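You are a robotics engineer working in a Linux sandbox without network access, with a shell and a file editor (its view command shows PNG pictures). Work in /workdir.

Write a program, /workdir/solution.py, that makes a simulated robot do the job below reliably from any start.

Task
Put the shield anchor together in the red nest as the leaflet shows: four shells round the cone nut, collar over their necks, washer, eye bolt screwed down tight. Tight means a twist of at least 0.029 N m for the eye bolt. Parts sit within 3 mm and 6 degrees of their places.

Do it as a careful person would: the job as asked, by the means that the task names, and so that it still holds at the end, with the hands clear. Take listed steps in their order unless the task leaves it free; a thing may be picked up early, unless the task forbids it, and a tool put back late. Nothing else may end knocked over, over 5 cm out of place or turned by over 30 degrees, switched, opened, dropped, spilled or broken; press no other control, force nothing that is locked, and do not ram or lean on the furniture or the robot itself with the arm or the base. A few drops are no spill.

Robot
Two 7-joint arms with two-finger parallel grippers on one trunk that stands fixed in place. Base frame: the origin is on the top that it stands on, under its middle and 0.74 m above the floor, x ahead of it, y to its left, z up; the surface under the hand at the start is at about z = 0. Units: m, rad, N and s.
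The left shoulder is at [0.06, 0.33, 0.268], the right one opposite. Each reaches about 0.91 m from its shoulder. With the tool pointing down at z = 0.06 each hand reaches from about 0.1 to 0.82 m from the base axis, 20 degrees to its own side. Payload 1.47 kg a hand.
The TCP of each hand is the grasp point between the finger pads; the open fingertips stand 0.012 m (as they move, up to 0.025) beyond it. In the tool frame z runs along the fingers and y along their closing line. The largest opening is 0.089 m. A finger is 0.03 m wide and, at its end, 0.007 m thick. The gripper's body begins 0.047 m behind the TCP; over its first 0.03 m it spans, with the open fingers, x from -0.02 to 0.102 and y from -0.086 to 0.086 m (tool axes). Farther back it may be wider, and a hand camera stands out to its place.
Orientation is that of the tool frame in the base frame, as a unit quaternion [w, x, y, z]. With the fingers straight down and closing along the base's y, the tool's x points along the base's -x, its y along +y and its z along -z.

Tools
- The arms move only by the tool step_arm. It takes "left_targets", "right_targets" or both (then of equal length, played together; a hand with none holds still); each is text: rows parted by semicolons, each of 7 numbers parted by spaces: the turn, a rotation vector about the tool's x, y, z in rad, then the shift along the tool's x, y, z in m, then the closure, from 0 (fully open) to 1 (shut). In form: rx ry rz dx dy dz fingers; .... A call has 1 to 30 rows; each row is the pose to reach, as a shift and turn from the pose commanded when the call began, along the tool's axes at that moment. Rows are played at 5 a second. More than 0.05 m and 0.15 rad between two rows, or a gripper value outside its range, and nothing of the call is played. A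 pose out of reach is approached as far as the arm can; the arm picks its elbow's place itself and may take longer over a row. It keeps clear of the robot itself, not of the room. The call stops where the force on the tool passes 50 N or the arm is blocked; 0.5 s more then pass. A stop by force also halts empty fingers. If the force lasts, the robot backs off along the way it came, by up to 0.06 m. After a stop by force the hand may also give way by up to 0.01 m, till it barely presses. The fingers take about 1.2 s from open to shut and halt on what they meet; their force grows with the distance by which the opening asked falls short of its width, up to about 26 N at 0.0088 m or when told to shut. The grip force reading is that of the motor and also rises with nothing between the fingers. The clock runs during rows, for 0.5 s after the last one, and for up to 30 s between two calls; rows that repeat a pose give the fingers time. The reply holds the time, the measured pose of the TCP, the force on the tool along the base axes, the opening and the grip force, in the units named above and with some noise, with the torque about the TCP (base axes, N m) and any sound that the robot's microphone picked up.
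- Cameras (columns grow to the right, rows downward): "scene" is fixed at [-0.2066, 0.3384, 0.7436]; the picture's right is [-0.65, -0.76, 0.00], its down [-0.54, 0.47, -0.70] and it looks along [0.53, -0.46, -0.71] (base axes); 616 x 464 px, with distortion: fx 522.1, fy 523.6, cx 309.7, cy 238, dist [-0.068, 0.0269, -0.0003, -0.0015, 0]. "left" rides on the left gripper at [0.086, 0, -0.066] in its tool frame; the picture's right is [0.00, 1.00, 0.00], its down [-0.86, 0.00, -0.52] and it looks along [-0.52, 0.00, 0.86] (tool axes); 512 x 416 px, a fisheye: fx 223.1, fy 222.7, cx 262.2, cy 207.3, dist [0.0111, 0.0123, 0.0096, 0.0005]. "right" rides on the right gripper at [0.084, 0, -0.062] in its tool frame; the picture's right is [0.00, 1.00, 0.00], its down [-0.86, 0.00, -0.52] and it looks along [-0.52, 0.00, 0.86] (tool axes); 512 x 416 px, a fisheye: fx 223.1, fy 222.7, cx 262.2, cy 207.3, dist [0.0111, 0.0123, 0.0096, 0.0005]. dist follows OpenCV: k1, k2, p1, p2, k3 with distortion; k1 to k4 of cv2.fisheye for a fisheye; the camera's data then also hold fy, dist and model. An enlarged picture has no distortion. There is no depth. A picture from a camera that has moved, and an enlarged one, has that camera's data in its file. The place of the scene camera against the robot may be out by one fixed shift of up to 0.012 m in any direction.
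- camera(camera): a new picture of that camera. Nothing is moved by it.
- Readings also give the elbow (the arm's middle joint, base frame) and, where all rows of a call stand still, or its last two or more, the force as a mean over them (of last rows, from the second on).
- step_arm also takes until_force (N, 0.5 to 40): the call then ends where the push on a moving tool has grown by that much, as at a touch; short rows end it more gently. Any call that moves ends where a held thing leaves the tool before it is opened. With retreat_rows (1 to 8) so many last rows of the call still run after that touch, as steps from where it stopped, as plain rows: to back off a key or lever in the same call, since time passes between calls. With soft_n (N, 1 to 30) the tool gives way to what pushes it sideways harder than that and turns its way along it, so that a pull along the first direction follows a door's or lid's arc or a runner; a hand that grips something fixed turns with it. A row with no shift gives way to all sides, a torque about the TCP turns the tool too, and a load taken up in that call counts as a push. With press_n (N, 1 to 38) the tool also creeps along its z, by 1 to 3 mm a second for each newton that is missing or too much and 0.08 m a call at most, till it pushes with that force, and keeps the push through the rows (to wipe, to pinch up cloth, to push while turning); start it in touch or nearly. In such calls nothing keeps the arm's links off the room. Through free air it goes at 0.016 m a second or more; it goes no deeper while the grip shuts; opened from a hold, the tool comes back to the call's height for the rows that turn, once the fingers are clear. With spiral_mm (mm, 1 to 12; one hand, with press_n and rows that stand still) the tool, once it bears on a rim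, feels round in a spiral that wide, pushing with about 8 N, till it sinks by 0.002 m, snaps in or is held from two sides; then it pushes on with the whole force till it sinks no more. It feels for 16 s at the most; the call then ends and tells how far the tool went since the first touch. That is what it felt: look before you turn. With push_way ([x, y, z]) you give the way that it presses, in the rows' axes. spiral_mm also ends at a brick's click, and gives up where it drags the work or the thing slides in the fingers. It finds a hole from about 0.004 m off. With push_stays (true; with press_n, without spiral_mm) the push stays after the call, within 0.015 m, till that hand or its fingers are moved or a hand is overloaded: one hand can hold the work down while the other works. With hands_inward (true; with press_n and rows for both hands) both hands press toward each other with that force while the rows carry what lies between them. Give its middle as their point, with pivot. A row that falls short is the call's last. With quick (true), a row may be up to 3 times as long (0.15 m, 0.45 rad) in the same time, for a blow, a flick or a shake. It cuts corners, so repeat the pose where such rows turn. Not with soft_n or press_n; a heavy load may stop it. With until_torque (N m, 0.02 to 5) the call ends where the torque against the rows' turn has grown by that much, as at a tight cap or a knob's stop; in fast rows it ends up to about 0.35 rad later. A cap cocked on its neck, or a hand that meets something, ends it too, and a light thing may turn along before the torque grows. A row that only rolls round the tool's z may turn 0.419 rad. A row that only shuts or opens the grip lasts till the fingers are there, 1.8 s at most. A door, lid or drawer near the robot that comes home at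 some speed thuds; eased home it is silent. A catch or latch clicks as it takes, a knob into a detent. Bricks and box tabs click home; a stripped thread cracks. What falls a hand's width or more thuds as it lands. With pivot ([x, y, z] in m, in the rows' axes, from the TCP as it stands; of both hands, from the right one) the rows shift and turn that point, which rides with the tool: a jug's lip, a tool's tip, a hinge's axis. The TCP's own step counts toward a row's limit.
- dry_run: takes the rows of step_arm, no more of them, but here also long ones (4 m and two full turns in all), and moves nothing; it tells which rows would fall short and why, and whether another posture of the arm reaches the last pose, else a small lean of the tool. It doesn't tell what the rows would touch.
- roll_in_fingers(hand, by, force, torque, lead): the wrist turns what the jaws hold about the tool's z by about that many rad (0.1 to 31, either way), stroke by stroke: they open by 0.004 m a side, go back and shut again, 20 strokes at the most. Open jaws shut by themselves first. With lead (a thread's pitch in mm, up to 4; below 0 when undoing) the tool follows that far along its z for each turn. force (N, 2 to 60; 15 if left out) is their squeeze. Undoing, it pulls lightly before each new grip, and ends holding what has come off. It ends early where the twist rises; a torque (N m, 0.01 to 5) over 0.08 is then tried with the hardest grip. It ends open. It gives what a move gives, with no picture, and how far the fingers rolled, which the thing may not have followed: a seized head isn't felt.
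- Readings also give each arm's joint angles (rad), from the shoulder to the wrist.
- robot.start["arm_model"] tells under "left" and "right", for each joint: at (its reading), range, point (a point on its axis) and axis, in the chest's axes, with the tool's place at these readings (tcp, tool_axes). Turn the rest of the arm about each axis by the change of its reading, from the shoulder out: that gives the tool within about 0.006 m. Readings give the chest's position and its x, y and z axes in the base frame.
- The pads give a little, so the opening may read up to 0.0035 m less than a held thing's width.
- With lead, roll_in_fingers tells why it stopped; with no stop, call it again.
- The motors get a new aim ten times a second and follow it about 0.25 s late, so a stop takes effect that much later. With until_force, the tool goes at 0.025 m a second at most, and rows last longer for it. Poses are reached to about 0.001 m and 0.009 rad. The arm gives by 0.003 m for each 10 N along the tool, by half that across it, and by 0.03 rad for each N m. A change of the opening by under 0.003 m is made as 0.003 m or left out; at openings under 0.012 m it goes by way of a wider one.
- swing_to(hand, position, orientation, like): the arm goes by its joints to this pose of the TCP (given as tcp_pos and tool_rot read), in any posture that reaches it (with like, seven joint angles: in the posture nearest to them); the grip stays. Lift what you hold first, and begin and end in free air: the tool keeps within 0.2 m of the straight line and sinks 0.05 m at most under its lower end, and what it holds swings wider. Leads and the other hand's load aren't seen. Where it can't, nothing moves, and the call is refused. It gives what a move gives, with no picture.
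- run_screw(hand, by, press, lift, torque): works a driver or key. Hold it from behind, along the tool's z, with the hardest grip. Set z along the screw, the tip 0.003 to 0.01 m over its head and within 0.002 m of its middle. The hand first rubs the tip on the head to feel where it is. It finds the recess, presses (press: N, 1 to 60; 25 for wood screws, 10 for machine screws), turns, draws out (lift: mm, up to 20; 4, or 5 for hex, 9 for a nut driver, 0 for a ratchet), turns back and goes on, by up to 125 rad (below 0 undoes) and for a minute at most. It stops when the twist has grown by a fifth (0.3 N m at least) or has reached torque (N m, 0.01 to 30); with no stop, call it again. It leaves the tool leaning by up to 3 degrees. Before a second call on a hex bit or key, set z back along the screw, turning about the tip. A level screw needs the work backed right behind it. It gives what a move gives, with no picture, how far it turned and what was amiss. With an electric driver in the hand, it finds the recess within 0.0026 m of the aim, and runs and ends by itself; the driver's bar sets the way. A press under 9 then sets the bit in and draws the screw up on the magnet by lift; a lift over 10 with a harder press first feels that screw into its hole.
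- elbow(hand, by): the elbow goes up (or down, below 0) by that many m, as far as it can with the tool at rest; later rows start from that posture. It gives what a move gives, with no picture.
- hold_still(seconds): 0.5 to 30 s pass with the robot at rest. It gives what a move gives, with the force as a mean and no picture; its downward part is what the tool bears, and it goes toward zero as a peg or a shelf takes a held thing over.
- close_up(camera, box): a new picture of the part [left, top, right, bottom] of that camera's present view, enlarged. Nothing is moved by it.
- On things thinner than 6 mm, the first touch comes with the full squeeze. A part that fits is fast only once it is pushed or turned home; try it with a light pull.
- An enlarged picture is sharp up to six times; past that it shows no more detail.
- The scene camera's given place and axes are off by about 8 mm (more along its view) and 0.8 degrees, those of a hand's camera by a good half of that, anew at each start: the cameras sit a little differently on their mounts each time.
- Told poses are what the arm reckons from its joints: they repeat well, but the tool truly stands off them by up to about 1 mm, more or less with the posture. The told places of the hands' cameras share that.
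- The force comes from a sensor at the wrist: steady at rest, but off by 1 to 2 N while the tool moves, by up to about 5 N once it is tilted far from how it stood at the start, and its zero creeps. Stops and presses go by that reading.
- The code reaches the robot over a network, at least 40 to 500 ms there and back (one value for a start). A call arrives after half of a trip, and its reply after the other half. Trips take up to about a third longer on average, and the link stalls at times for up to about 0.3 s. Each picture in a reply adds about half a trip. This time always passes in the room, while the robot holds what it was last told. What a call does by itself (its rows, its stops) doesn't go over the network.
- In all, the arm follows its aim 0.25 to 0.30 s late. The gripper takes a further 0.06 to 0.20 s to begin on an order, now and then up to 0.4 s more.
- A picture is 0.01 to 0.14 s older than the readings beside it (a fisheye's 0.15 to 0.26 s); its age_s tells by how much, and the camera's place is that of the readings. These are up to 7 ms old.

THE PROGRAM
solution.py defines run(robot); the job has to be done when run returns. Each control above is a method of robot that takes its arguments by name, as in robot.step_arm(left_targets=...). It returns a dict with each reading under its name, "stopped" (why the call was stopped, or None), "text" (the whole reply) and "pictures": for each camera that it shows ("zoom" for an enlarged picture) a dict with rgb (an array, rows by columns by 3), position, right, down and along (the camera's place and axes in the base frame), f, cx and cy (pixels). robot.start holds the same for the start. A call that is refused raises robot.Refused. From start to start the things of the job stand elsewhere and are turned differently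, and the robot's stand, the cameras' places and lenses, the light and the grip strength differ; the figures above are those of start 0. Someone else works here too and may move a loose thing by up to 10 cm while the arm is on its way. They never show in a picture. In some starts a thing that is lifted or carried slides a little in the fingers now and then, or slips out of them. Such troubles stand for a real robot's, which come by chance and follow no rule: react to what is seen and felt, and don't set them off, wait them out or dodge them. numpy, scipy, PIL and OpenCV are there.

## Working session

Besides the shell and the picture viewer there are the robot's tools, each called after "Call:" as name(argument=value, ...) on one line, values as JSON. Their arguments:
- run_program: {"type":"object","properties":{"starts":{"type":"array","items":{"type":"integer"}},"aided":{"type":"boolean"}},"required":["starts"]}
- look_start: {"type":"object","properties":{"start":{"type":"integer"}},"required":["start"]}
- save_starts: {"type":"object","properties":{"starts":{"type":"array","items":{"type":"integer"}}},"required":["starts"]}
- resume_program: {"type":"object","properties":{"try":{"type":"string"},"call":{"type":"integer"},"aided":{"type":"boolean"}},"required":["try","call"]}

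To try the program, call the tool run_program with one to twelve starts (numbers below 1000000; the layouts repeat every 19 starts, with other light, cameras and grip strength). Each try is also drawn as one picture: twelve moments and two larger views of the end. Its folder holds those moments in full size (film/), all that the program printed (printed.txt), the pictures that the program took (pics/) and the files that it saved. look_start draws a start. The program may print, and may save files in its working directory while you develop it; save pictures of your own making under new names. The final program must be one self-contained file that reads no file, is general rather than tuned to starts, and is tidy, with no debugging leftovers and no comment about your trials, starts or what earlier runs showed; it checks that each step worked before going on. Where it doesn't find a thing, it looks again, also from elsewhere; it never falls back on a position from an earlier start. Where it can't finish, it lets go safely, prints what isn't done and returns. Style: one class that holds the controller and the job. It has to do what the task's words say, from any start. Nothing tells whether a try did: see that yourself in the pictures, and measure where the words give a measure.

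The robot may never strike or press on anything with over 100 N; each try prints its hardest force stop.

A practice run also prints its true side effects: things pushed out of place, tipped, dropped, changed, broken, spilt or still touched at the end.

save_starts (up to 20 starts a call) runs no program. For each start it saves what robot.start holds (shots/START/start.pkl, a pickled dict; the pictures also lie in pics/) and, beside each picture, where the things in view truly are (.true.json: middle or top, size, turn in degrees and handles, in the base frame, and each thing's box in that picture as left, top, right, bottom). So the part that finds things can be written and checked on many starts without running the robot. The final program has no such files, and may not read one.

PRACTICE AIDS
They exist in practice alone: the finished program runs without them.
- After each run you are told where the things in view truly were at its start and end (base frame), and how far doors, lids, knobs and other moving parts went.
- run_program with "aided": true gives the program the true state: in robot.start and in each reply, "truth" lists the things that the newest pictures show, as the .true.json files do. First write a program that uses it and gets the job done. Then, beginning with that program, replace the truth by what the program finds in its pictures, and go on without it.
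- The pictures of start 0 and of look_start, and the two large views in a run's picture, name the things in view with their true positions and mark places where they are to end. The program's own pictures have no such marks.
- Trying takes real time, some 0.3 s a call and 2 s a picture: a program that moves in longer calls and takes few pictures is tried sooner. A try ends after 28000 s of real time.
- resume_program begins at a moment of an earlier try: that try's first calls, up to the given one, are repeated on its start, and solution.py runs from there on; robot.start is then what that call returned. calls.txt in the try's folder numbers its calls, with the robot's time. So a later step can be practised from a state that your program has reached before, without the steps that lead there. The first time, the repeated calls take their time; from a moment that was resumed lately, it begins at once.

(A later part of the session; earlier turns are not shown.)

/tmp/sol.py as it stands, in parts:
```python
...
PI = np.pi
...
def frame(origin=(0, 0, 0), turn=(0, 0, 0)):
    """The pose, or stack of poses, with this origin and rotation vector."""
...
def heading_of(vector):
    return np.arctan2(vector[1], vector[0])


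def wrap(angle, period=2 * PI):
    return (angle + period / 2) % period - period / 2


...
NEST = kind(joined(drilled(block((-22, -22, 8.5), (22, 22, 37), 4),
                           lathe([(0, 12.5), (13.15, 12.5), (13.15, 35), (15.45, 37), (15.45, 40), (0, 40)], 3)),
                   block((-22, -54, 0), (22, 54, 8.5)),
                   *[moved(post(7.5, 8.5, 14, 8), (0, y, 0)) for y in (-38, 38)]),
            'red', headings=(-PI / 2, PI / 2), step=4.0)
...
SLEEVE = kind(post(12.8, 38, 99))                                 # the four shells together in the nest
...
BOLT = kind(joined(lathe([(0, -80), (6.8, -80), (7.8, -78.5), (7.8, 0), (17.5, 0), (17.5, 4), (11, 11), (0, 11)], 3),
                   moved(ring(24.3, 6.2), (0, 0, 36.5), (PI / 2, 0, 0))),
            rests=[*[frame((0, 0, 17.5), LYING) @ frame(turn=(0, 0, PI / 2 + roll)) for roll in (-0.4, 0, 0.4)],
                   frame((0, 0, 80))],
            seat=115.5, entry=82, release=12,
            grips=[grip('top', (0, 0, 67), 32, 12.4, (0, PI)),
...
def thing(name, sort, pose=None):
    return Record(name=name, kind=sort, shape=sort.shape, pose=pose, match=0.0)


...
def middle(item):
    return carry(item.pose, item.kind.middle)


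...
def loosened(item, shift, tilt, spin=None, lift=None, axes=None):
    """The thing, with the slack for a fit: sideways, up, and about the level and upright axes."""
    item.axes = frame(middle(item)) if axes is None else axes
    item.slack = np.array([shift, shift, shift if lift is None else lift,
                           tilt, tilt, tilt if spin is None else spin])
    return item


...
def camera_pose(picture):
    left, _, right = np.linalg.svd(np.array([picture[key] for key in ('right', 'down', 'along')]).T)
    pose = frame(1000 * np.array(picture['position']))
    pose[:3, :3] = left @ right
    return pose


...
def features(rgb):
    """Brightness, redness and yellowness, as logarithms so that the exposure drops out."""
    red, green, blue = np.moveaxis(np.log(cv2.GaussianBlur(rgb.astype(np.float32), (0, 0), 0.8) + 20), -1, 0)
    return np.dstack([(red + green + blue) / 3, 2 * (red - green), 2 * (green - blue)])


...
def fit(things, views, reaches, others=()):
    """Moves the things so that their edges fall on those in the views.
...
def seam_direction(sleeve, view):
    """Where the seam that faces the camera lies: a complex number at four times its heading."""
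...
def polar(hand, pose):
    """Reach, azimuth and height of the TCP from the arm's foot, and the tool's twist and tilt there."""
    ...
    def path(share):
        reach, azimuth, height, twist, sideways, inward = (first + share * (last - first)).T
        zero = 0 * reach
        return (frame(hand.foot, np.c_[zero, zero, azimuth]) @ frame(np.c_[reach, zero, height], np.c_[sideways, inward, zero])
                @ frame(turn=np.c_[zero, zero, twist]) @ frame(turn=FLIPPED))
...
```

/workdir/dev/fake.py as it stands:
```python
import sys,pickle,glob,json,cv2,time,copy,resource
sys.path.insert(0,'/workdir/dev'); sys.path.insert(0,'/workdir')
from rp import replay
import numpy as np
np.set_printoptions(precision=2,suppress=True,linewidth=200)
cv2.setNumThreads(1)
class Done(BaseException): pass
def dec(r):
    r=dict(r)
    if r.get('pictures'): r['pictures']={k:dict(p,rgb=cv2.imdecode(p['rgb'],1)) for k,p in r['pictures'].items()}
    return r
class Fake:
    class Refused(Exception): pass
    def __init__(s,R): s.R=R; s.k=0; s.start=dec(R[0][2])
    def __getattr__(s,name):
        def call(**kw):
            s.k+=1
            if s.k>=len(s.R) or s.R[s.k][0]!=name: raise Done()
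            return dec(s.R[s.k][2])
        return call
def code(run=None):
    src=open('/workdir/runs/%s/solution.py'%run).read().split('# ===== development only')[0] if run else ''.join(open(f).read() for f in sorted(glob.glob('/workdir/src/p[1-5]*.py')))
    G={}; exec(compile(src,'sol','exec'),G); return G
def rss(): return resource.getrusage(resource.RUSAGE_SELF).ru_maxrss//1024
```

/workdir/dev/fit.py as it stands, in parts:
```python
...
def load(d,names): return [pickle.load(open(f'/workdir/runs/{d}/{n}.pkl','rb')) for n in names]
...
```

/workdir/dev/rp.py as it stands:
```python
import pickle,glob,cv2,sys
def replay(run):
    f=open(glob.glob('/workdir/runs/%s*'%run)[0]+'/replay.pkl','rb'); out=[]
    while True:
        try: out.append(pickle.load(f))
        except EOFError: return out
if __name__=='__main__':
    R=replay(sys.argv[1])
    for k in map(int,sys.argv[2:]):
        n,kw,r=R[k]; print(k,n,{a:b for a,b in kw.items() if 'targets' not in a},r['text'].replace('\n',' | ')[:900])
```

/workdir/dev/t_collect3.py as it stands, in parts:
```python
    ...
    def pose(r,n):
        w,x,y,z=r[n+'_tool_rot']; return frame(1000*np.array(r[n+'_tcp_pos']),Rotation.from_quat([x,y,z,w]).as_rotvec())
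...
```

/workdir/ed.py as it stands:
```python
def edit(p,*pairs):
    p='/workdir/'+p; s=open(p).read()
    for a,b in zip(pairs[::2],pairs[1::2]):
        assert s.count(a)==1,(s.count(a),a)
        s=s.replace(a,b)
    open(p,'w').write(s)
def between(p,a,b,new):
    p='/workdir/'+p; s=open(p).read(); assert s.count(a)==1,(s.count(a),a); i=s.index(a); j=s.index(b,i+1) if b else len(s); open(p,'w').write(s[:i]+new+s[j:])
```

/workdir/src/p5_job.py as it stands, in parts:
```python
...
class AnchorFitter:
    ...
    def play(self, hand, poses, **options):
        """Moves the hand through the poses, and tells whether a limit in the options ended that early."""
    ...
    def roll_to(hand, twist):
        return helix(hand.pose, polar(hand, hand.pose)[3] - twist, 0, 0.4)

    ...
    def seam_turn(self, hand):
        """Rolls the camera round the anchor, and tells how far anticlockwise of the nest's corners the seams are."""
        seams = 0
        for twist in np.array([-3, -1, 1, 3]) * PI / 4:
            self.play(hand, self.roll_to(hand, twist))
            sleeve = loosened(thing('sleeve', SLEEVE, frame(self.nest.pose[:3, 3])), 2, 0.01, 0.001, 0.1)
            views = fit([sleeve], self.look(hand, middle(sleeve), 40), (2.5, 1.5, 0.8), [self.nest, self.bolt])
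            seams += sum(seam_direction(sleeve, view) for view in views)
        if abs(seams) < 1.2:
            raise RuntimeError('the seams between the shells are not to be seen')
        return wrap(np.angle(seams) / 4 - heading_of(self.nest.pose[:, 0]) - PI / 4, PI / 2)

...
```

Call:
run_program(starts=[100,101,102,103,104,105,106,107,108,109,110,111], aided=false)

```text
start 100: the program ran to its end; ended at 1170 s after 656 calls; force stops 0; side effects: none; picture: runs/028_start100/film.png
truly, at the start (base frame, m): cone nut middle [0.322, -0.385, 0.011], turned 117.0 degrees; shield shell middle [0.359, 0.106, 0.06], turned -170.0 degrees; shield shell middle [0.369, 0.042, 0.06], turned -170.0 degrees; shield shell middle [0.426, 0.117, 0.06], turned -170.0 degrees; shield shell middle [0.436, 0.054, 0.06], turned -170.0 degrees; shield collar middle [0.236, 0.07, 0.006], turned -127.0 degrees; thick washer middle [0.315, -0.261, 0.025], turned -107.0 degrees; eye bolt middle [0.299, -0.145, 0.018], turned 175.0 degrees; shell holder middle [0.397, 0.08, 0.019], turned -80.0 degrees; shield anchor leaflet middle [0.611, 0.003, 0.133], turned -93.0 degrees; eye bolt holder middle [0.359, -0.239, 0.029], turned -107.0 degrees
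truly, at the end (base frame, m): cone nut middle [0.315, -0.005, 0.03], turned -26.0 degrees; shield shell middle [0.325, -0.005, 0.063], turned 1.0 degrees; shield shell middle [0.316, -0.015, 0.063], turned -89.0 degrees; shield shell middle [0.306, -0.005, 0.063], turned -179.0 degrees; shield shell middle [0.315, 0.004, 0.063], turned 89.0 degrees; shield collar middle [0.316, -0.005, 0.105], turned 178.0 degrees; thick washer middle [0.315, -0.004, 0.112], turned 54.0 degrees; eye bolt middle [0.315, -0.005, 0.107], turned 90.0 degrees; eye bolt holder middle [0.359, -0.239, 0.029], turned -107.0 degrees
Trying again, since the shell 3 slipped out of the right hand.
Trying again, since the washer does not sit right.
The shield anchor is together and its eye bolt is tight.

start 101: the program ran to its end; ended at 1304 s after 677 calls; force stops 0; side effects: none; picture: runs/028_start101/film.png
truly, at the start (base frame, m): cone nut middle [0.306, 0.013, 0.018], turned -175.0 degrees; shield shell middle [0.158, 0.21, 0.06], turned -169.0 degrees; shield shell middle [0.17, 0.147, 0.06], turned -169.0 degrees; shield shell middle [0.225, 0.223, 0.06], turned -169.0 degrees; shield shell middle [0.237, 0.16, 0.06], turned -169.0 degrees; shield collar middle [0.249, -0.029, 0.006], turned 50.0 degrees; thick washer middle [0.367, -0.177, 0.025], turned -77.0 degrees; eye bolt middle [0.251, -0.105, 0.018], turned 49.0 degrees; shield anchor leaflet middle [0.594, -0.017, 0.133], turned -88.0 degrees; eye bolt holder middle [0.394, -0.136, 0.029], turned -77.0 degrees; shell holder middle [0.197, 0.185, 0.019], turned -79.0 degrees
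truly, at the end (base frame, m): cone nut middle [0.315, 0.095, 0.03], turned -142.0 degrees; shield shell middle [0.305, 0.094, 0.063], turned -174.0 degrees; shield shell middle [0.314, 0.105, 0.063], turned 95.0 degrees; shield shell middle [0.324, 0.096, 0.063], turned 5.0 degrees; shield shell middle [0.315, 0.086, 0.063], turned -86.0 degrees; shield collar middle [0.315, 0.095, 0.105], turned 117.0 degrees; thick washer middle [0.315, 0.095, 0.112], turned 148.0 degrees; eye bolt middle [0.315, 0.095, 0.107], turned -90.0 degrees; shell holder middle [0.198, 0.182, 0.019], turned -78.0 degrees; folded red t-shirt middle [0.259, -0.692, 0.029], turned -89.0 degrees; folded red t-shirt middle [0.266, -0.689, 0.009], turned -91.0 degrees; eye bolt holder middle [0.394, -0.136, 0.029], turned -77.0 degrees
Trying again, since the shell 2 slipped out of the right hand.
Trying again, since the shell 2 slipped out of the left hand.
The shield anchor is together and its eye bolt is tight.

start 102: the program ran to its end; ended at 1595 s after 845 calls; force stops 0; side effects: none; picture: runs/028_start102/film.png
truly, at the start (base frame, m): cone nut middle [0.243, -0.196, 0.018], turned -142.0 degrees; shield shell middle [0.322, 0.309, 0.06], turned -156.0 degrees; shield shell middle [0.348, 0.251, 0.06], turned -156.0 degrees; shield shell middle [0.384, 0.337, 0.06], turned -156.0 degrees; shield shell middle [0.41, 0.279, 0.06], turned -156.0 degrees; shield collar middle [0.153, 0.185, 0.006], turned -103.0 degrees; thick washer middle [0.255, -0.054, 0.025], turned -103.0 degrees; eye bolt middle [0.173, 0.026, 0.018], turned 32.0 degrees; shell holder middle [0.366, 0.294, 0.019], turned -66.0 degrees; shield anchor leaflet middle [0.541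, -0.119, 0.133], turned -79.0 degrees; eye bolt holder middle [0.298, -0.028, 0.029], turned -103.0 degrees
truly, at the end (base frame, m): cone nut middle [0.315, 0.095, 0.03], turned -52.0 degrees; shield shell middle [0.315, 0.104, 0.063], turned 90.0 degrees; shield shell middle [0.315, 0.085, 0.063], turned -89.0 degrees; shield shell middle [0.325, 0.095, 0.063], turned 0.0 degrees; shield shell middle [0.305, 0.094, 0.063], turned -179.0 degrees; shield collar middle [0.315, 0.095, 0.105], turned -66.0 degrees; thick washer middle [0.315, 0.095, 0.112], turned 72.0 degrees; eye bolt middle [0.315, 0.095, 0.107], turned 88.0 degrees; shell holder middle [0.365, 0.294, 0.019], turned -66.0 degrees; folded red t-shirt middle [0.259, -0.692, 0.029], turned -89.0 degrees; folded red t-shirt middle [0.266, -0.689, 0.009], turned -91.0 degrees; shield anchor leaflet middle [0.541, -0.119, 0.133], turned -79.0 degrees
Trying again, since the cone nut slipped out of the left hand.
Trying again, since the cone nut is not where it was.
Trying again, since the cone nut slipped out of the left hand.
Trying again, since the shell 1 slipped out of the left hand.
Trying again, since the right hand fell short of its goal.
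The shield anchor is together and its eye bolt is tight.

start 103: the program ran to its end; ended at 1166 s after 676 calls; force stops 0; side effects: none; picture: runs/028_start103/film.png
truly, at the start (base frame, m): cone nut middle [0.198, 0.144, 0.018], turned 37.0 degrees; shield shell middle [0.35, 0.264, 0.06], turned -145.0 degrees; shield shell middle [0.386, 0.212, 0.06], turned -145.0 degrees; shield shell middle [0.406, 0.303, 0.06], turned -145.0 degrees; shield shell middle [0.442, 0.25, 0.06], turned -145.0 degrees; shield collar middle [0.261, 0.078, 0.006], turned -137.0 degrees; thick washer middle [0.232, -0.169, 0.025], turned -65.0 degrees; eye bolt middle [0.378, 0.061, 0.018], turned -35.0 degrees; shield anchor leaflet middle [0.602, 0.042, 0.133], turned -89.0 degrees; shell holder middle [0.396, 0.257, 0.019], turned -55.0 degrees; eye bolt holder middle [0.251, -0.123, 0.029], turned -65.0 degrees
truly, at the end (base frame, m): shield shell middle [0.325, 0.096, 0.063], turned 2.0 degrees; shield shell middle [0.315, 0.086, 0.063], turned -90.0 degrees; shield shell middle [0.306, 0.096, 0.063], turned 178.0 degrees; shield shell middle [0.315, 0.105, 0.063], turned 92.0 degrees; shield collar middle [0.315, 0.095, 0.105], turned 114.0 degrees; thick washer middle [0.315, 0.095, 0.112], turned 106.0 degrees; eye bolt middle [0.315, 0.095, 0.107], turned 88.0 degrees; shell holder middle [0.395, 0.257, 0.019], turned -56.0 degrees; folded red t-shirt middle [0.259, -0.692, 0.029], turned -89.0 degrees; eye bolt holder middle [0.251, -0.123, 0.029], turned -65.0 degrees; folded red t-shirt middle [0.266, -0.689, 0.009], turned -91.0 degrees
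Trying again, since the washer does not sit right.
Trying again, since the eye bolt slipped out of the left hand.
Trying again, since the eye bolt slipped out of the left hand.
The shield anchor is together and its eye bolt is tight.

start 104: the program ran to its end; ended at 1160 s after 564 calls; force stops 0; side effects: none; picture: runs/028_start104/film.png
truly, at the start (base frame, m): cone nut middle [0.43, 0.047, 0.018], turned 81.0 degrees; shield shell middle [0.3, 0.249, 0.06], turned 165.0 degrees; shield shell middle [0.284, 0.187, 0.06], turned 165.0 degrees; shield shell middle [0.366, 0.232, 0.06], turned 165.0 degrees; shield shell middle [0.349, 0.17, 0.06], turned 165.0 degrees; shield collar middle [0.368, -0.1, 0.006], turned 69.0 degrees; thick washer middle [0.151, -0.138, 0.025], turned -103.0 degrees; eye bolt middle [0.091, -0.151, 0.018], turned -21.0 degrees; shield anchor leaflet middle [0.588, -0.001, 0.133], turned -93.0 degrees; shell holder middle [0.325, 0.21, 0.019], turned -105.0 degrees; eye bolt holder middle [0.193, -0.113, 0.029], turned -103.0 degrees
truly, at the end (base frame, m): cone nut middle [0.315, -0.005, 0.03], turned 159.0 degrees; shield shell middle [0.325, -0.005, 0.063], turned 1.0 degrees; shield shell middle [0.315, -0.015, 0.063], turned -89.0 degrees; shield shell middle [0.306, -0.005, 0.063], turned -178.0 degrees; shield shell middle [0.315, 0.004, 0.063], turned 89.0 degrees; shield collar middle [0.315, -0.005, 0.105], turned -110.0 degrees; thick washer middle [0.315, -0.005, 0.112], turned 74.0 degrees; eye bolt middle [0.315, -0.005, 0.107], turned -94.0 degrees; shell holder middle [0.324, 0.21, 0.019], turned -105.0 degrees; eye bolt holder middle [0.193, -0.113, 0.029], turned -103.0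 degrees
Trying again, since the cone nut is not where it was.
The shield anchor is together and its eye bolt is tight.

start 105: the program ran to its end; ended at 1027 s after 509 calls; force stops 0; side effects: none; picture: runs/028_start105/film.png
truly, at the start (base frame, m): cone nut middle [0.443, -0.194, 0.018], turned -83.0 degrees; shield shell middle [0.212, 0.191, 0.06], turned 162.0 degrees; shield shell middle [0.192, 0.13, 0.06], turned 162.0 degrees; shield shell middle [0.277, 0.17, 0.06], turned 162.0 degrees; shield shell middle [0.257, 0.109, 0.06], turned 162.0 degrees; shield collar middle [0.393, 0.006, 0.006], turned 164.0 degrees; thick washer middle [0.199, -0.157, 0.025], turned -80.0 degrees; eye bolt middle [0.114, -0.065, 0.018], turned -8.0 degrees; shield anchor leaflet middle [0.581, -0.128, 0.133], turned -91.0 degrees; eye bolt holder middle [0.229, -0.117, 0.029], turned -80.0 degrees; shell holder middle [0.234, 0.15, 0.019], turned -108.0 degrees
truly, at the end (base frame, m): cone nut middle [0.315, -0.005, 0.03], turned -91.0 degrees; shield shell middle [0.325, -0.005, 0.063], turned 3.0 degrees; shield shell middle [0.306, -0.005, 0.063], turned 179.0 degrees; shield shell middle [0.316, -0.015, 0.063], turned -88.0 degrees; shield shell middle [0.315, 0.004, 0.063], turned 90.0 degrees; shield collar middle [0.316, -0.005, 0.105], turned -145.0 degrees; thick washer middle [0.315, -0.005, 0.112], turned 80.0 degrees; eye bolt middle [0.315, -0.005, 0.107], turned 91.0 degrees; shell holder middle [0.234, 0.15, 0.019], turned -108.0 degrees; eye bolt holder middle [0.229, -0.117, 0.029], turned -80.0 degrees
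The shield anchor is together and its eye bolt is tight.

start 106: the program ran to its end; ended at 1118 s after 569 calls; force stops 0; side effects: none; picture: runs/028_start106/film.png
truly, at the start (base frame, m): cone nut middle [0.302, -0.295, 0.018], turned -146.0 degrees; shield shell middle [0.304, 0.282, 0.06], turned 160.0 degrees; shield shell middle [0.282, 0.222, 0.06], turned 160.0 degrees; shield shell middle [0.367, 0.259, 0.06], turned 160.0 degrees; shield shell middle [0.346, 0.198, 0.06], turned 160.0 degrees; shield collar middle [0.216, 0.03, 0.006], turned -116.0 degrees; thick washer middle [0.172, -0.161, 0.025], turned -60.0 degrees; eye bolt middle [0.39, 0.108, 0.018], turned 146.0 degrees; shield anchor leaflet middle [0.606, -0.054, 0.133], turned -90.0 degrees; shell holder middle [0.324, 0.24, 0.019], turned -110.0 degrees; eye bolt holder middle [0.186, -0.114, 0.029], turned -60.0 degrees
truly, at the end (base frame, m): shield shell middle [0.305, -0.005, 0.063], turned 180.0 degrees; shield shell middle [0.324, -0.004, 0.063], turned 3.0 degrees; shield shell middle [0.315, 0.004, 0.063], turned 91.0 degrees; shield shell middle [0.315, -0.015, 0.063], turned -88.0 degrees; shield collar middle [0.315, -0.006, 0.105], turned -177.0 degrees; thick washer middle [0.315, -0.005, 0.112], turned 74.0 degrees; eye bolt middle [0.315, -0.005, 0.107], turned 86.0 degrees; shell holder middle [0.324, 0.241, 0.019], turned -110.0 degrees; eye bolt holder middle [0.186, -0.114, 0.029], turned -60.0 degrees
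Trying again, since the eye bolt is not where it was.
The shield anchor is together and its eye bolt is tight.

start 107: the program ran to its end; ended at 1136 s after 650 calls; force stops 0; side effects: none; picture: runs/028_start107/film.png
truly, at the start (base frame, m): cone nut middle [0.348, 0.066, 0.018], turned -33.0 degrees; shield shell middle [0.174, 0.181, 0.06], turned -151.0 degrees; shield shell middle [0.204, 0.125, 0.06], turned -151.0 degrees; shield shell middle [0.234, 0.214, 0.06], turned -151.0 degrees; shield shell middle [0.264, 0.158, 0.06], turned -151.0 degrees; shield collar middle [0.072, -0.069, 0.006], turned 122.0 degrees; thick washer middle [0.304, -0.206, 0.025], turned -90.0 degrees; eye bolt middle [0.237, -0.026, 0.018], turned 58.0 degrees; shield anchor leaflet middle [0.533, -0.008, 0.133], turned -90.0 degrees; eye bolt holder middle [0.341, -0.172, 0.029], turned -90.0 degrees; shell holder middle [0.219, 0.169, 0.019], turned -61.0 degrees
truly, at the end (base frame, m): shield shell middle [0.274, 0.045, 0.063], turned 0.0 degrees; shield shell middle [0.265, 0.035, 0.063], turned -87.0 degrees; shield shell middle [0.255, 0.044, 0.063], turned -177.0 degrees; shield shell middle [0.266, 0.054, 0.063], turned 89.0 degrees; shield collar middle [0.265, 0.044, 0.105], turned 48.0 degrees; thick washer middle [0.265, 0.044, 0.112], turned 14.0 degrees; eye bolt middle [0.265, 0.045, 0.107], turned 81.0 degrees; eye bolt holder middle [0.341, -0.172, 0.029], turned -90.0 degrees; shell holder middle [0.22, 0.167, 0.019], turned -60.0 degrees; folded red t-shirt middle [0.209, -0.742, 0.029], turned -89.0 degrees
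Trying again, since the shell 1 does not sit right.
Trying again, since the shell 1 slipped out of the right hand.
Trying again, since no hand has a clear way there.
Trying again, since no hand has a clear way there.
Trying again, since no hand has a clear way there.
The shield anchor is together and its eye bolt is tight.

start 108: the program ran to its end; ended at 816 s after 497 calls; force stops 0; side effects: none; picture: runs/028_start108/film.png
truly, at the start (base frame, m): cone nut middle [0.342, 0.027, 0.018], turned 34.0 degrees; shield shell middle [0.142, 0.173, 0.06], turned -172.0 degrees; shield shell middle [0.151, 0.109, 0.06], turned -172.0 degrees; shield shell middle [0.21, 0.182, 0.06], turned -172.0 degrees; shield shell middle [0.219, 0.119, 0.06], turned -172.0 degrees; shield collar middle [0.194, 0.01, 0.01], turned 8.0 degrees; thick washer middle [0.197, -0.303, 0.025], turned -100.0 degrees; eye bolt middle [0.346, -0.329, 0.017], turned 25.0 degrees; shield anchor leaflet middle [0.514, -0.155, 0.133], turned -90.0 degrees; eye bolt holder middle [0.238, -0.275, 0.029], turned -100.0 degrees; shell holder middle [0.18, 0.146, 0.019], turned -82.0 degrees
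truly, at the end (base frame, m): cone nut middle [0.215, -0.055, 0.03], turned -178.0 degrees; shield shell middle [0.225, -0.055, 0.063], turned 1.0 degrees; shield shell middle [0.216, -0.065, 0.063], turned -88.0 degrees; shield shell middle [0.206, -0.055, 0.063], turned 180.0 degrees; shield shell middle [0.216, -0.046, 0.063], turned 88.0 degrees; shield collar middle [0.215, -0.055, 0.105], turned -34.0 degrees; thick washer middle [0.215, -0.055, 0.112], turned -11.0 degrees; eye bolt middle [0.215, -0.055, 0.107], turned -89.0 degrees; eye bolt holder middle [0.238, -0.275, 0.029], turned -100.0 degrees; shield anchor leaflet middle [0.514, -0.155, 0.133], turned -90.0 degrees; shell holder middle [0.18, 0.143, 0.019], turned -81.0 degrees
The shield anchor is together and its eye bolt is tight.

start 109: the program ran to its end; ended at 1029 s after 569 calls; force stops 0; side effects: none; picture: runs/028_start109/film.png
truly, at the start (base frame, m): cone nut middle [0.389, 0.004, 0.018], turned 145.0 degrees; shield shell middle [0.275, 0.293, 0.06], turned 171.0 degrees; shield shell middle [0.265, 0.23, 0.06], turned 171.0 degrees; shield shell middle [0.342, 0.283, 0.06], turned 171.0 degrees; shield shell middle [0.333, 0.219, 0.06], turned 171.0 degrees; shield collar middle [0.325, 0.019, 0.006], turned 68.0 degrees; thick washer middle [0.27, -0.143, 0.025], turned -108.0 degrees; eye bolt middle [0.164, 0.122, 0.018], turned -21.0 degrees; shield anchor leaflet middle [0.537, -0.015, 0.133], turned -88.0 degrees; shell holder middle [0.304, 0.256, 0.019], turned -99.0 degrees; eye bolt holder middle [0.315, -0.122, 0.029], turned -108.0 degrees
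truly, at the end (base frame, m): cone nut middle [0.265, 0.095, 0.03], turned -34.0 degrees; shield shell middle [0.275, 0.095, 0.063], turned 3.0 degrees; shield shell middle [0.265, 0.085, 0.063], turned -89.0 degrees; shield shell middle [0.256, 0.095, 0.063], turned 180.0 degrees; shield shell middle [0.265, 0.104, 0.063], turned 91.0 degrees; shield collar middle [0.265, 0.095, 0.105], turned -146.0 degrees; thick washer middle [0.264, 0.095, 0.112], turned 75.0 degrees; eye bolt middle [0.265, 0.095, 0.107], turned 90.0 degrees; shell holder middle [0.303, 0.256, 0.019], turned -99.0 degrees; eye bolt holder middle [0.315, -0.122, 0.029], turned -108.0 degrees; folded red t-shirt middle [0.209, -0.692, 0.029], turned -89.0 degrees; folded red t-shirt middle [0.216, -0.689, 0.009], turned -91.0 degrees
Trying again, since the cone nut is not where it was.
The shield anchor is together and its eye bolt is tight.

start 110: the program ran to its end; ended at 1045 s after 568 calls; force stops 0; side effects: none; picture: runs/028_start110/film.png
truly, at the start (base frame, m): cone nut middle [0.33, 0.136, 0.011], turned -16.0 degrees; shield shell middle [0.187, 0.232, 0.06], turned -173.0 degrees; shield shell middle [0.194, 0.169, 0.06], turned -173.0 degrees; shield shell middle [0.254, 0.24, 0.06], turned -173.0 degrees; shield shell middle [0.262, 0.177, 0.06], turned -173.0 degrees; shield collar middle [0.345, -0.145, 0.006], turned 72.0 degrees; thick washer middle [0.178, -0.156, 0.025], turned -108.0 degrees; eye bolt middle [0.156, -0.056, 0.017], turned 31.0 degrees; shield anchor leaflet middle [0.575, -0.152, 0.133], turned -88.0 degrees; eye bolt holder middle [0.223, -0.134, 0.029], turned -108.0 degrees; shell holder middle [0.224, 0.204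, 0.019], turned -83.0 degrees
truly, at the end (base frame, m): cone nut middle [0.315, -0.005, 0.03], turned 84.0 degrees; shield shell middle [0.324, -0.004, 0.063], turned 1.0 degrees; shield shell middle [0.305, -0.004, 0.063], turned 178.0 degrees; shield shell middle [0.315, -0.014, 0.063], turned -88.0 degrees; shield shell middle [0.315, 0.005, 0.063], turned 89.0 degrees; shield collar middle [0.315, -0.005, 0.105], turned 138.0 degrees; thick washer middle [0.314, -0.005, 0.112], turned 76.0 degrees; eye bolt middle [0.315, -0.005, 0.107], turned 89.0 degrees; shell holder middle [0.224, 0.201, 0.019], turned -81.0 degrees; eye bolt holder middle [0.223, -0.134, 0.029], turned -108.0 degrees; shield anchor leaflet middle [0.575, -0.152, 0.133], turned -88.0 degrees
The shield anchor is together and its eye bolt is tight.

start 111: the program ran to its end; ended at 1290 s after 742 calls; force stops 0; side effects: none; picture: runs/028_start111/film.png
truly, at the start (base frame, m): cone nut middle [0.34, -0.053, 0.018], turned 89.0 degrees; shield shell middle [0.284, 0.294, 0.06], turned 174.0 degrees; shield shell middle [0.278, 0.23, 0.06], turned 174.0 degrees; shield shell middle [0.352, 0.287, 0.06], turned 174.0 degrees; shield shell middle [0.346, 0.223, 0.06], turned 174.0 degrees; shield collar middle [0.126, 0.176, 0.006], turned 63.0 degrees; thick washer middle [0.267, -0.194, 0.025], turned -107.0 degrees; eye bolt middle [0.212, -0.085, 0.018], turned -87.0 degrees; shield anchor leaflet middle [0.511, -0.023, 0.133], turned -92.0 degrees; shell holder middle [0.315, 0.258, 0.019], turned -96.0 degrees; eye bolt holder middle [0.311, -0.172, 0.029], turned -107.0 degrees
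truly, at the end (base frame, m): shield shell middle [0.224, 0.096, 0.063], turned 3.0 degrees; shield shell middle [0.215, 0.086, 0.063], turned -90.0 degrees; shield shell middle [0.206, 0.095, 0.063], turned -179.0 degrees; shield shell middle [0.215, 0.105, 0.063], turned 92.0 degrees; shield collar middle [0.215, 0.095, 0.105], turned 129.0 degrees; thick washer middle [0.215, 0.096, 0.112], turned 47.0 degrees; eye bolt middle [0.215, 0.095, 0.107], turned 91.0 degrees; shell holder middle [0.321, 0.275, 0.019], turned -99.0 degrees; eye bolt holder middle [0.311, -0.172, 0.029], turned -107.0 degrees; folded red t-shirt middle [0.159, -0.692, 0.029], turned -89.0 degrees; folded red t-shirt middle [0.166, -0.689, 0.009], turned -91.0 degrees
Trying again, since the shell 4 slipped out of the left hand.
Trying again, since the eye bolt slipped out of the right hand.
The shield anchor is together and its eye bolt is tight.
```

```bash
cd /workdir && cp -r src src_028 && cp solution.py solution_028.py && ls runs/028_start101 && ls runs/028_start101/film | head -20 && ls runs/028_start101/pics | tail -12 && tail -30 runs/028_start101/calls.txt | cut -c1-200
```

```text
calls.txt
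film
film.png
pics
printed.txt
solution.py
00_0s.png
01_39s.png
02_98s.png
03_148s.png
04_211s.png
05_298s.png
06_435s.png
07_606s.png
08_830s.png
09_972s.png
10_1139s.png
11_1304s.png
722_zoom.json
722_zoom.png
724_zoom.json
724_zoom.png
726_zoom.json
726_zoom.png
727_zoom.json
727_zoom.png
728_zoom.json
728_zoom.png
729_zoom.json
729_zoom.png
648 1261.6 s step_arm
649 1264.3 s step_arm
650 1266.3 s step_arm
651 1267.9 s step_arm
652 1268.2 s close_up
653 1270.0 s step_arm
654 1270.2 s close_up
655 1272.0 s step_arm
656 1272.3 s close_up
657 1274.2 s step_arm
658 1274.5 s close_up
659 1277.3 s step_arm
660 1279.5 s step_arm
661 1280.6 s step_arm
662 1282.8 s step_arm
663 1284.5 s step_arm
664 1284.8 s close_up
665 1286.6 s step_arm
666 1286.9 s close_up
667 1288.6 s step_arm
668 1288.9 s close_up
669 1290.7 s step_arm
670 1290.9 s close_up
671 1291.4 s close_up
672 1291.8 s close_up
673 1292.2 s close_up
674 1296.7 s step_arm
675 1298.5 s step_arm
676 1302.7 s step_arm
677 1304.0 s swing_to
```

View /workdir/runs/028_start101/film.png

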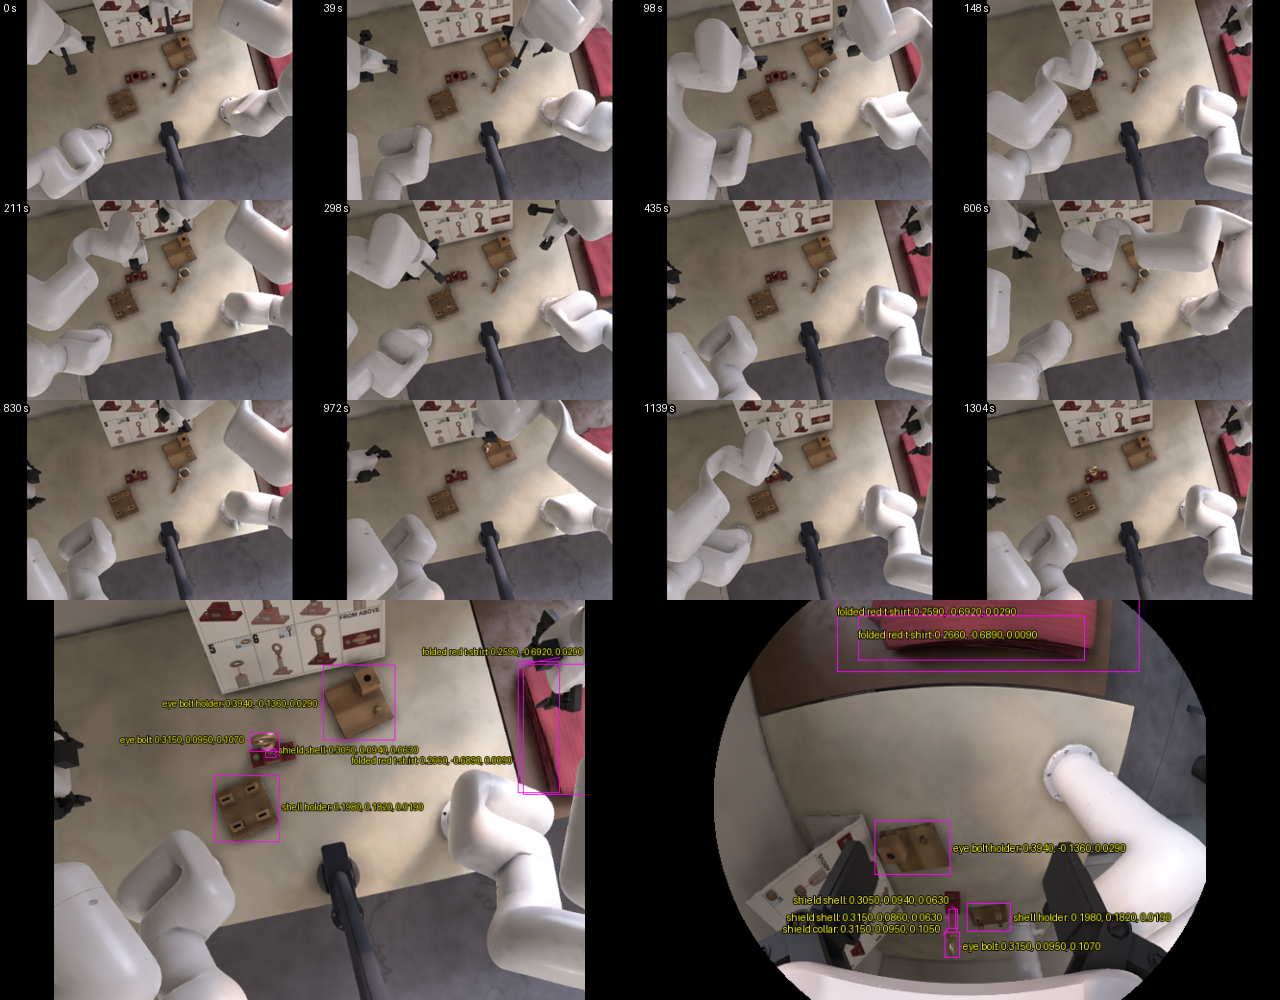

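```bash
cd /workdir && cat mont.py && cat runs/028_start101/pics/722_zoom.json | head -50 && ls runs/028_start101/pics | grep png | tail -24 | tr '\n' ' ' && sed -n 590,677p runs/028_start101/calls.txt | awk '{printf "%s:%s ", $1,$4} END {print ""}'; sed -n 590,650p runs/028_start107/calls.txt | awk '{printf "%s:%s ", $1,$4} END {print ""}'
```

```text
import sys, cv2, numpy as np
def montage(files, out, cols=3, size=(616,462), label=True):
    g=[]
    for f in files:
        im=cv2.imread(f) if isinstance(f,str) else f
        s=min(size[0]/im.shape[1], size[1]/im.shape[0])
        im=cv2.resize(im,(int(im.shape[1]*s),int(im.shape[0]*s)),interpolation=cv2.INTER_AREA if s<1 else cv2.INTER_CUBIC)
        c=np.zeros((size[1],size[0],3),np.uint8); c[:im.shape[0],:im.shape[1]]=im
        if label and isinstance(f,str): cv2.putText(c,f.split('/')[-1][:-4],(3,14),0,0.5,(0,255,255),1)
        g.append(c)
    while len(g)%cols: g.append(np.zeros_like(g[0]))
    cv2.imwrite(out,np.vstack([np.hstack(g[i:i+cols]) for i in range(0,len(g),cols)]))
if __name__=='__main__':
    out=sys.argv[1]; cols=int(sys.argv[2]); w=int(sys.argv[3])
    montage(sys.argv[4:],out,cols,(w,int(w*0.8)))
{"position": [0.3225, 0.0077, 0.2409], "right": [-0.9988, -0.0481, 0.0013], "down": [-0.0407, 0.8574, 0.513], "along": [-0.0258, 0.5123, -0.8584], "f": 1182.9, "cx": 282.6, "cy": 322.6, "age_s": 0.161}627_zoom.png 628_zoom.png 662_zoom.png 663_zoom.png 664_zoom.png 679_zoom.png 681_zoom.png 683_zoom.png 685_zoom.png 691_zoom.png 693_zoom.png 695_zoom.png 697_zoom.png 708_zoom.png 710_zoom.png 712_zoom.png 714_zoom.png 720_zoom.png 722_zoom.png 724_zoom.png 726_zoom.png 727_zoom.png 728_zoom.png 729_zoom.png 590:step_arm 591:step_arm 592:step_arm 593:step_arm 594:step_arm 595:step_arm 596:step_arm 597:step_arm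 598:step_arm 599:step_arm 600:step_arm 601:step_arm 602:step_arm 603:step_arm 604:step_arm 605:step_arm 606:step_arm 607:step_arm 608:close_up 609:close_up 610:close_up 611:step_arm 612:step_arm 613:step_arm 614:step_arm 615:step_arm 616:step_arm 617:step_arm 618:step_arm 619:step_arm 620:step_arm 621:step_arm 622:step_arm 623:step_arm 624:close_up 625:step_arm 626:close_up 627:step_arm 628:close_up 629:step_arm 630:close_up 631:step_arm 632:step_arm 633:step_arm 634:step_arm 635:step_arm 636:close_up 637:step_arm 638:close_up 639:step_arm 640:close_up 641:step_arm 642:close_up 643:step_arm 644:step_arm 645:step_arm 646:step_arm 647:step_arm 648:step_arm 649:step_arm 650:step_arm 651:step_arm 652:close_up 653:step_arm 654:close_up 655:step_arm 656:close_up 657:step_arm 658:close_up 659:step_arm 660:step_arm 661:step_arm 662:step_arm 663:step_arm 664:close_up 665:step_arm 666:close_up 667:step_arm 668:close_up 669:step_arm 670:close_up 671:close_up 672:close_up 673:close_up 674:step_arm 675:step_arm 676:step_arm 677:swing_to 
590:step_arm 591:step_arm 592:step_arm 593:step_arm 594:step_arm 595:step_arm 596:step_arm 597:step_arm 598:step_arm 599:step_arm 600:step_arm 601:close_up 602:close_up 603:close_up 604:close_up 605:step_arm 606:step_arm 607:step_arm 608:step_arm 609:step_arm 610:step_arm 611:step_arm 612:step_arm 613:step_arm 614:step_arm 615:step_arm 616:step_arm 617:step_arm 618:close_up 619:step_arm 620:close_up 621:step_arm 622:close_up 623:step_arm 624:close_up 625:step_arm 626:step_arm 627:step_arm 628:step_arm 629:step_arm 630:step_arm 631:step_arm 632:step_arm 633:step_arm 634:close_up 635:step_arm 636:close_up 637:step_arm 638:close_up 639:step_arm 640:close_up 641:close_up 642:close_up 643:close_up 644:close_up 645:step_arm 646:step_arm 647:step_arm 648:step_arm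 649:step_arm 650:swing_to 
```

```bash
cd /workdir && P=runs/028_start101/pics; python mont.py v/a.png 4 400 $P/679_zoom.png $P/681_zoom.png $P/683_zoom.png $P/685_zoom.png $P/691_zoom.png $P/693_zoom.png $P/695_zoom.png $P/697_zoom.png $P/708_zoom.png $P/710_zoom.png $P/712_zoom.png $P/714_zoom.png $P/720_zoom.png $P/722_zoom.png $P/724_zoom.png $P/726_zoom.png
```

```text
(no output)
```

View /workdir/v/a.png

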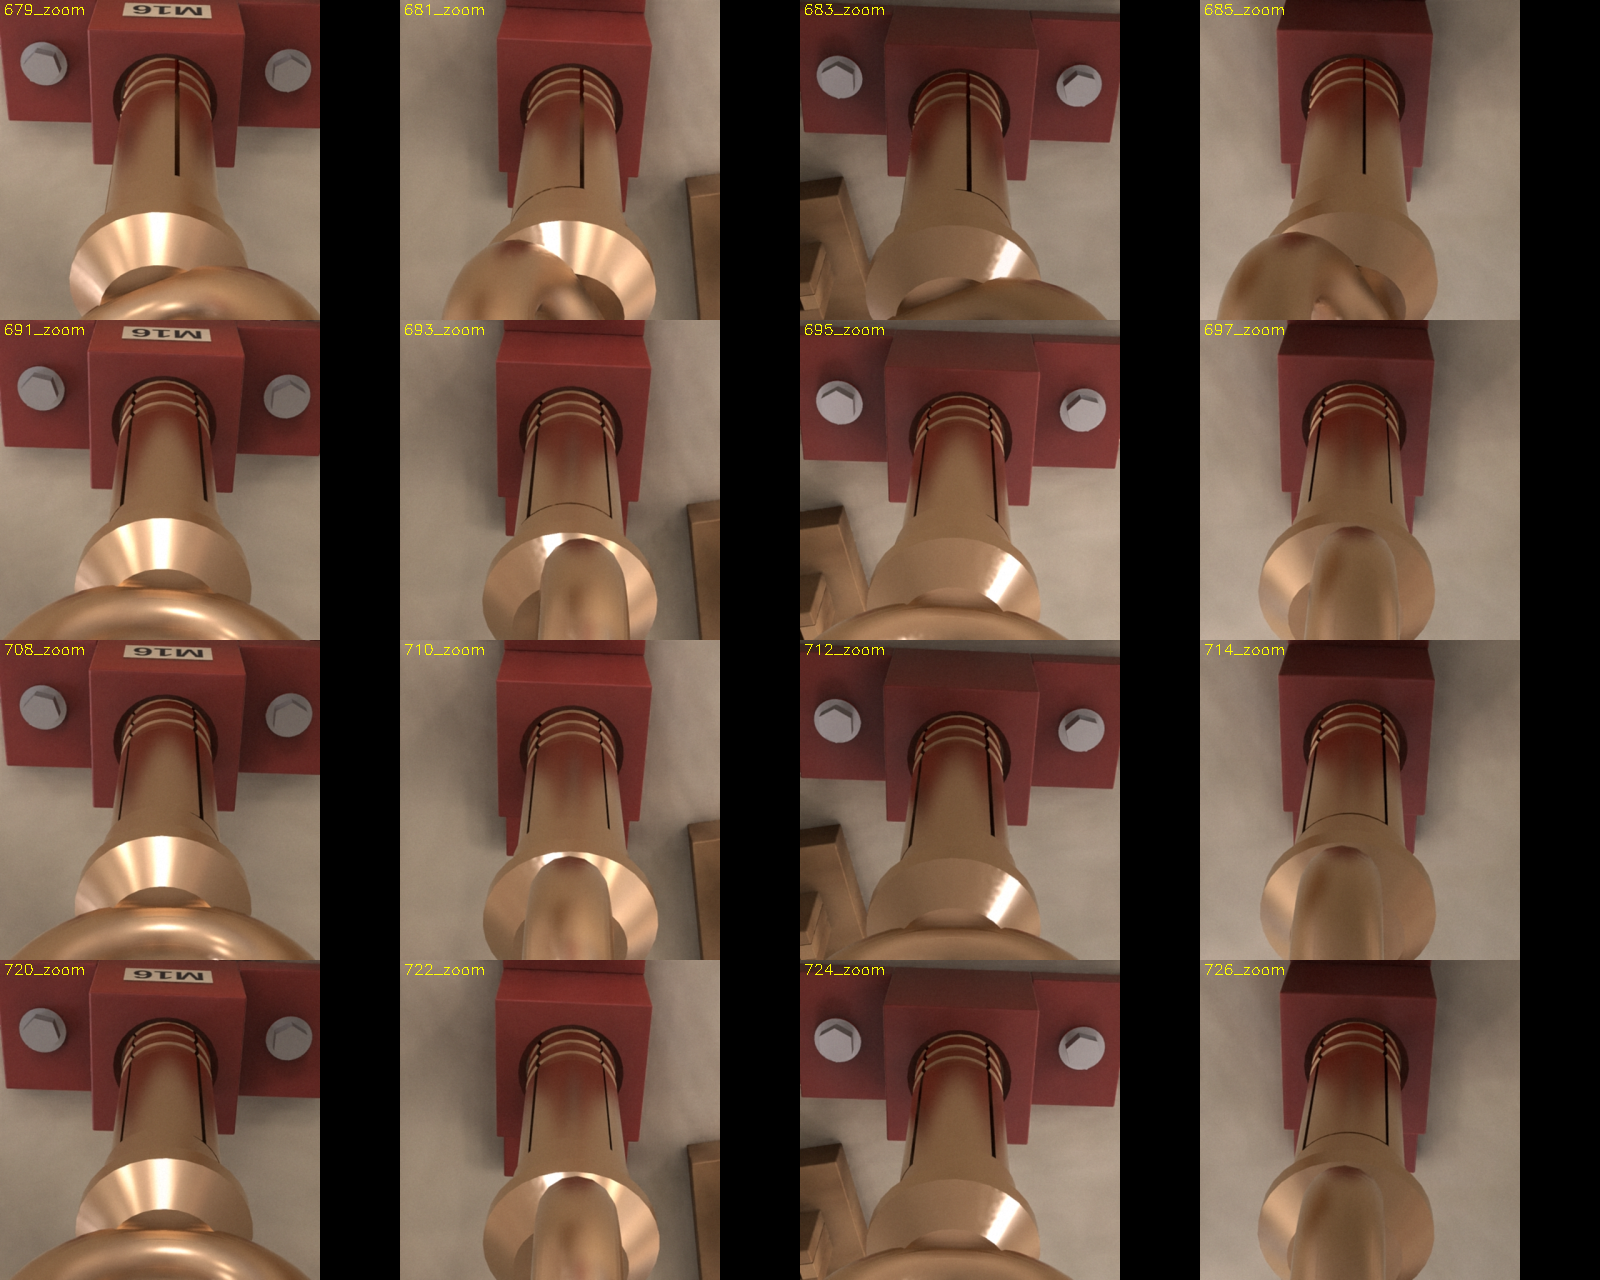

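```bash
cd /workdir && cat > dev/t_seam2.py <<'E'
import sys; sys.path.insert(0,'/workdir/dev')
from fake import *
G=code(); globals().update(G)
NESTS={100:(315,-5),101:(315,95),102:(315,95),103:(315,95),104:(315,-5),105:(315,-5),106:(315,-5),107:(265,45),108:(215,-55),109:(265,95),110:(315,-5),111:(215,95)}
TRUE={100:.5,101:5,102:.5,103:.5,104:.75,105:1,106:1.5,107:1.25,108:.25,109:1.25,110:0,111:1.5}
def view(f):
    p=json.load(open(f[:-4]+'.json')); p['rgb']=cv2.imread(f)[:,:,::-1]
    return Record(image=features(p['rgb']),lens=p,drift=.01,fields={},blind=False,camera=camera_pose(p),hands=[])
def last(s,back=0):
    fs=sorted(glob.glob('runs/028_start%d/pics/*_zoom.png'%s),key=lambda f:int(f.split('/')[-1].split('_')[0]))
    return fs[-7-4*back:-3-4*back]
if __name__=='__main__':
  for s in NESTS:
    out=[]; tot=0
    for f in last(s):
        v=view(f); nest=thing('n',NEST,frame((*NESTS[s],0))); bolt=thing('b',BOLT,frame((*NESTS[s],115.5),(0,0,PI/2)))
        v.drift=3; v=fit([loosened(nest,.01,.0001,.0001,.01)],[v],(4,3,2,1.2,.8),[bolt,thing('',SLEEVE,nest.pose)])[0]; v.drift=.01
        sl=loosened(thing('sleeve',SLEEVE,frame(nest.pose[:3,3])),2,.01,.001,.1)
        v=fit([sl],[v],(2.5,1.5,.8),[nest,bolt])[0]; z=seam_direction(sl,v); tot+=z
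        side=(middle(sl)-(*NESTS[s],0))@v.camera[:3,0]
        out.append('cam%4.0f side%5.2f m%.2f seam%5.1f/%.2f'%(np.degrees(heading_of(v.camera[:3,3]-sl.pose[:3,3])),side,sl.match,np.degrees(wrap(np.angle(z)/4-PI/4,PI/2)),abs(z)))
    print(s,'true',TRUE[s],'est %.1f'%np.degrees(wrap(np.angle(tot)/4-PI/4,PI/2)),' | '.join(out))
E
python dev/t_seam2.py
```

```text
100 true 0.5 est 0.3 cam   6 side 0.50 m0.78 seam  1.1/1.00 | cam  95 side 0.17 m0.65 seam -1.5/1.00 | cam-175 side 0.20 m0.84 seam  0.7/1.00 | cam-175 side 0.15 m0.78 seam  0.9/1.00
101 true 5 est 15.0 cam-176 side-0.54 m0.33 seam 30.9/1.00 | cam -87 side-0.38 m0.44 seam 21.3/1.00 | cam  -1 side-0.38 m0.80 seam  4.8/1.00 | cam  88 side-0.34 m0.90 seam  4.5/1.00
102 true 0.5 est 0.6 cam-180 side-0.20 m0.81 seam  1.1/1.00 | cam -90 side 0.33 m0.63 seam  1.3/1.00 | cam   1 side 0.67 m0.77 seam  0.1/1.00 | cam  91 side 0.84 m0.77 seam -0.1/1.00
103 true 0.5 est 0.5 cam-178 side 0.47 m0.38 seam -2.6/1.00 | cam -89 side-1.06 m0.62 seam -1.9/1.00 | cam   2 side 0.39 m0.36 seam  8.9/1.00 | cam  91 side-0.52 m0.39 seam -2.1/1.00
104 true 0.75 est -0.4 cam  10 side 0.53 m0.58 seam -1.4/1.00 | cam  99 side 0.13 m0.62 seam -1.3/1.00 | cam-172 side-0.60 m0.58 seam  0.5/1.00 | cam-172 side-0.67 m0.61 seam  0.6/1.00
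105 true 1 est 0.5 cam   7 side 0.30 m0.76 seam  2.7/1.00 | cam  96 side 0.36 m0.78 seam -0.8/1.00 | cam-173 side-0.12 m0.77 seam -0.1/1.00 | cam-173 side-0.13 m0.79 seam -0.1/1.00
106 true 1.5 est 18.7 cam   7 side-0.50 m0.49 seam 19.5/1.00 | cam  97 side-1.96 m0.36 seam 15.6/0.96 | cam-175 side 0.13 m0.47 seam 19.6/1.00 | cam-175 side 0.30 m0.44 seam 20.0/1.00
107 true 1.25 est 29.4 cam  19 side 0.49 m0.59 seam 31.5/0.97 | cam 108 side-0.33 m0.46 seam 33.1/0.97 | cam-165 side 1.34 m0.53 seam 25.7/0.97 | cam-165 side 0.96 m0.55 seam 27.2/0.99
108 true 0.25 est -0.1 cam-113 side-0.37 m0.67 seam  0.7/1.00 | cam -23 side 0.37 m0.84 seam  0.9/1.00 | cam  69 side 0.57 m0.65 seam -0.9/1.00 | cam  68 side 0.64 m0.67 seam -1.0/1.00
109 true 1.25 est 0.4 cam  18 side 0.91 m0.66 seam  1.7/1.00 | cam 108 side 0.76 m0.61 seam -0.3/1.00 | cam-162 side 0.74 m0.35 seam  0.3/1.00 | cam-162 side 0.59 m0.46 seam -0.0/1.00
110 true 0 est -0.3 cam   9 side-0.52 m0.80 seam -0.2/1.00 | cam  97 side-0.52 m0.89 seam -2.0/1.00 | cam-172 side 0.60 m0.74 seam  0.4/1.00 | cam-172 side 0.59 m0.73 seam  0.4/1.00
111 true 1.5 est 3.7 cam  23 side-0.07 m0.81 seam  1.8/1.00 | cam 112 side 0.26 m0.82 seam  0.9/1.00 | cam-157 side-0.05 m0.60 seam -0.6/1.00 | cam-153 side-0.11 m0.34 seam 39.3/1.00
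```

```bash
cd /workdir && python - <<'E'
from ed import *
edit('src/p5_job.py','''        seams = 0
        for twist in np.array([-3, -1, 1, 3]) * PI / 4:
            self.play(hand, self.roll_to(hand, twist))
''','''        seams, corner = 0, heading_of(self.nest.pose[:, 0]) + PI / 4
        twists = wrap(corner - polar(hand, hand.pose)[1], PI / 2) + np.arange(-2, 3) * PI / 2
        for twist in twists[abs(twists) < 2.5]:
            self.play(hand, self.roll_to(hand, twist))
''')
edit('src/p5_job.py','''        return wrap(np.angle(seams) / 4 - heading_of(self.nest.pose[:, 0]) - PI / 4, PI / 2)''','''        return wrap(np.angle(seams) / 4 - corner, PI / 2)''')
E
head -c 1500 runs/028_start107/printed.txt; grep -v "step_arm\|close_up\|camera\|dry_run\|swing_to" runs/028_start1*/calls.txt | head -20; python mont.py v/a.png 4 500 runs/028_start107/film/0[2-7]*.png runs/028_start111/film/0[3-8]*.png
```

```text
Trying again, since the shell 1 does not sit right.
Trying again, since the shell 1 slipped out of the right hand.
Trying again, since no hand has a clear way there.
Trying again, since no hand has a clear way there.
Trying again, since no hand has a clear way there.
The shield anchor is together and its eye bolt is tight.
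```

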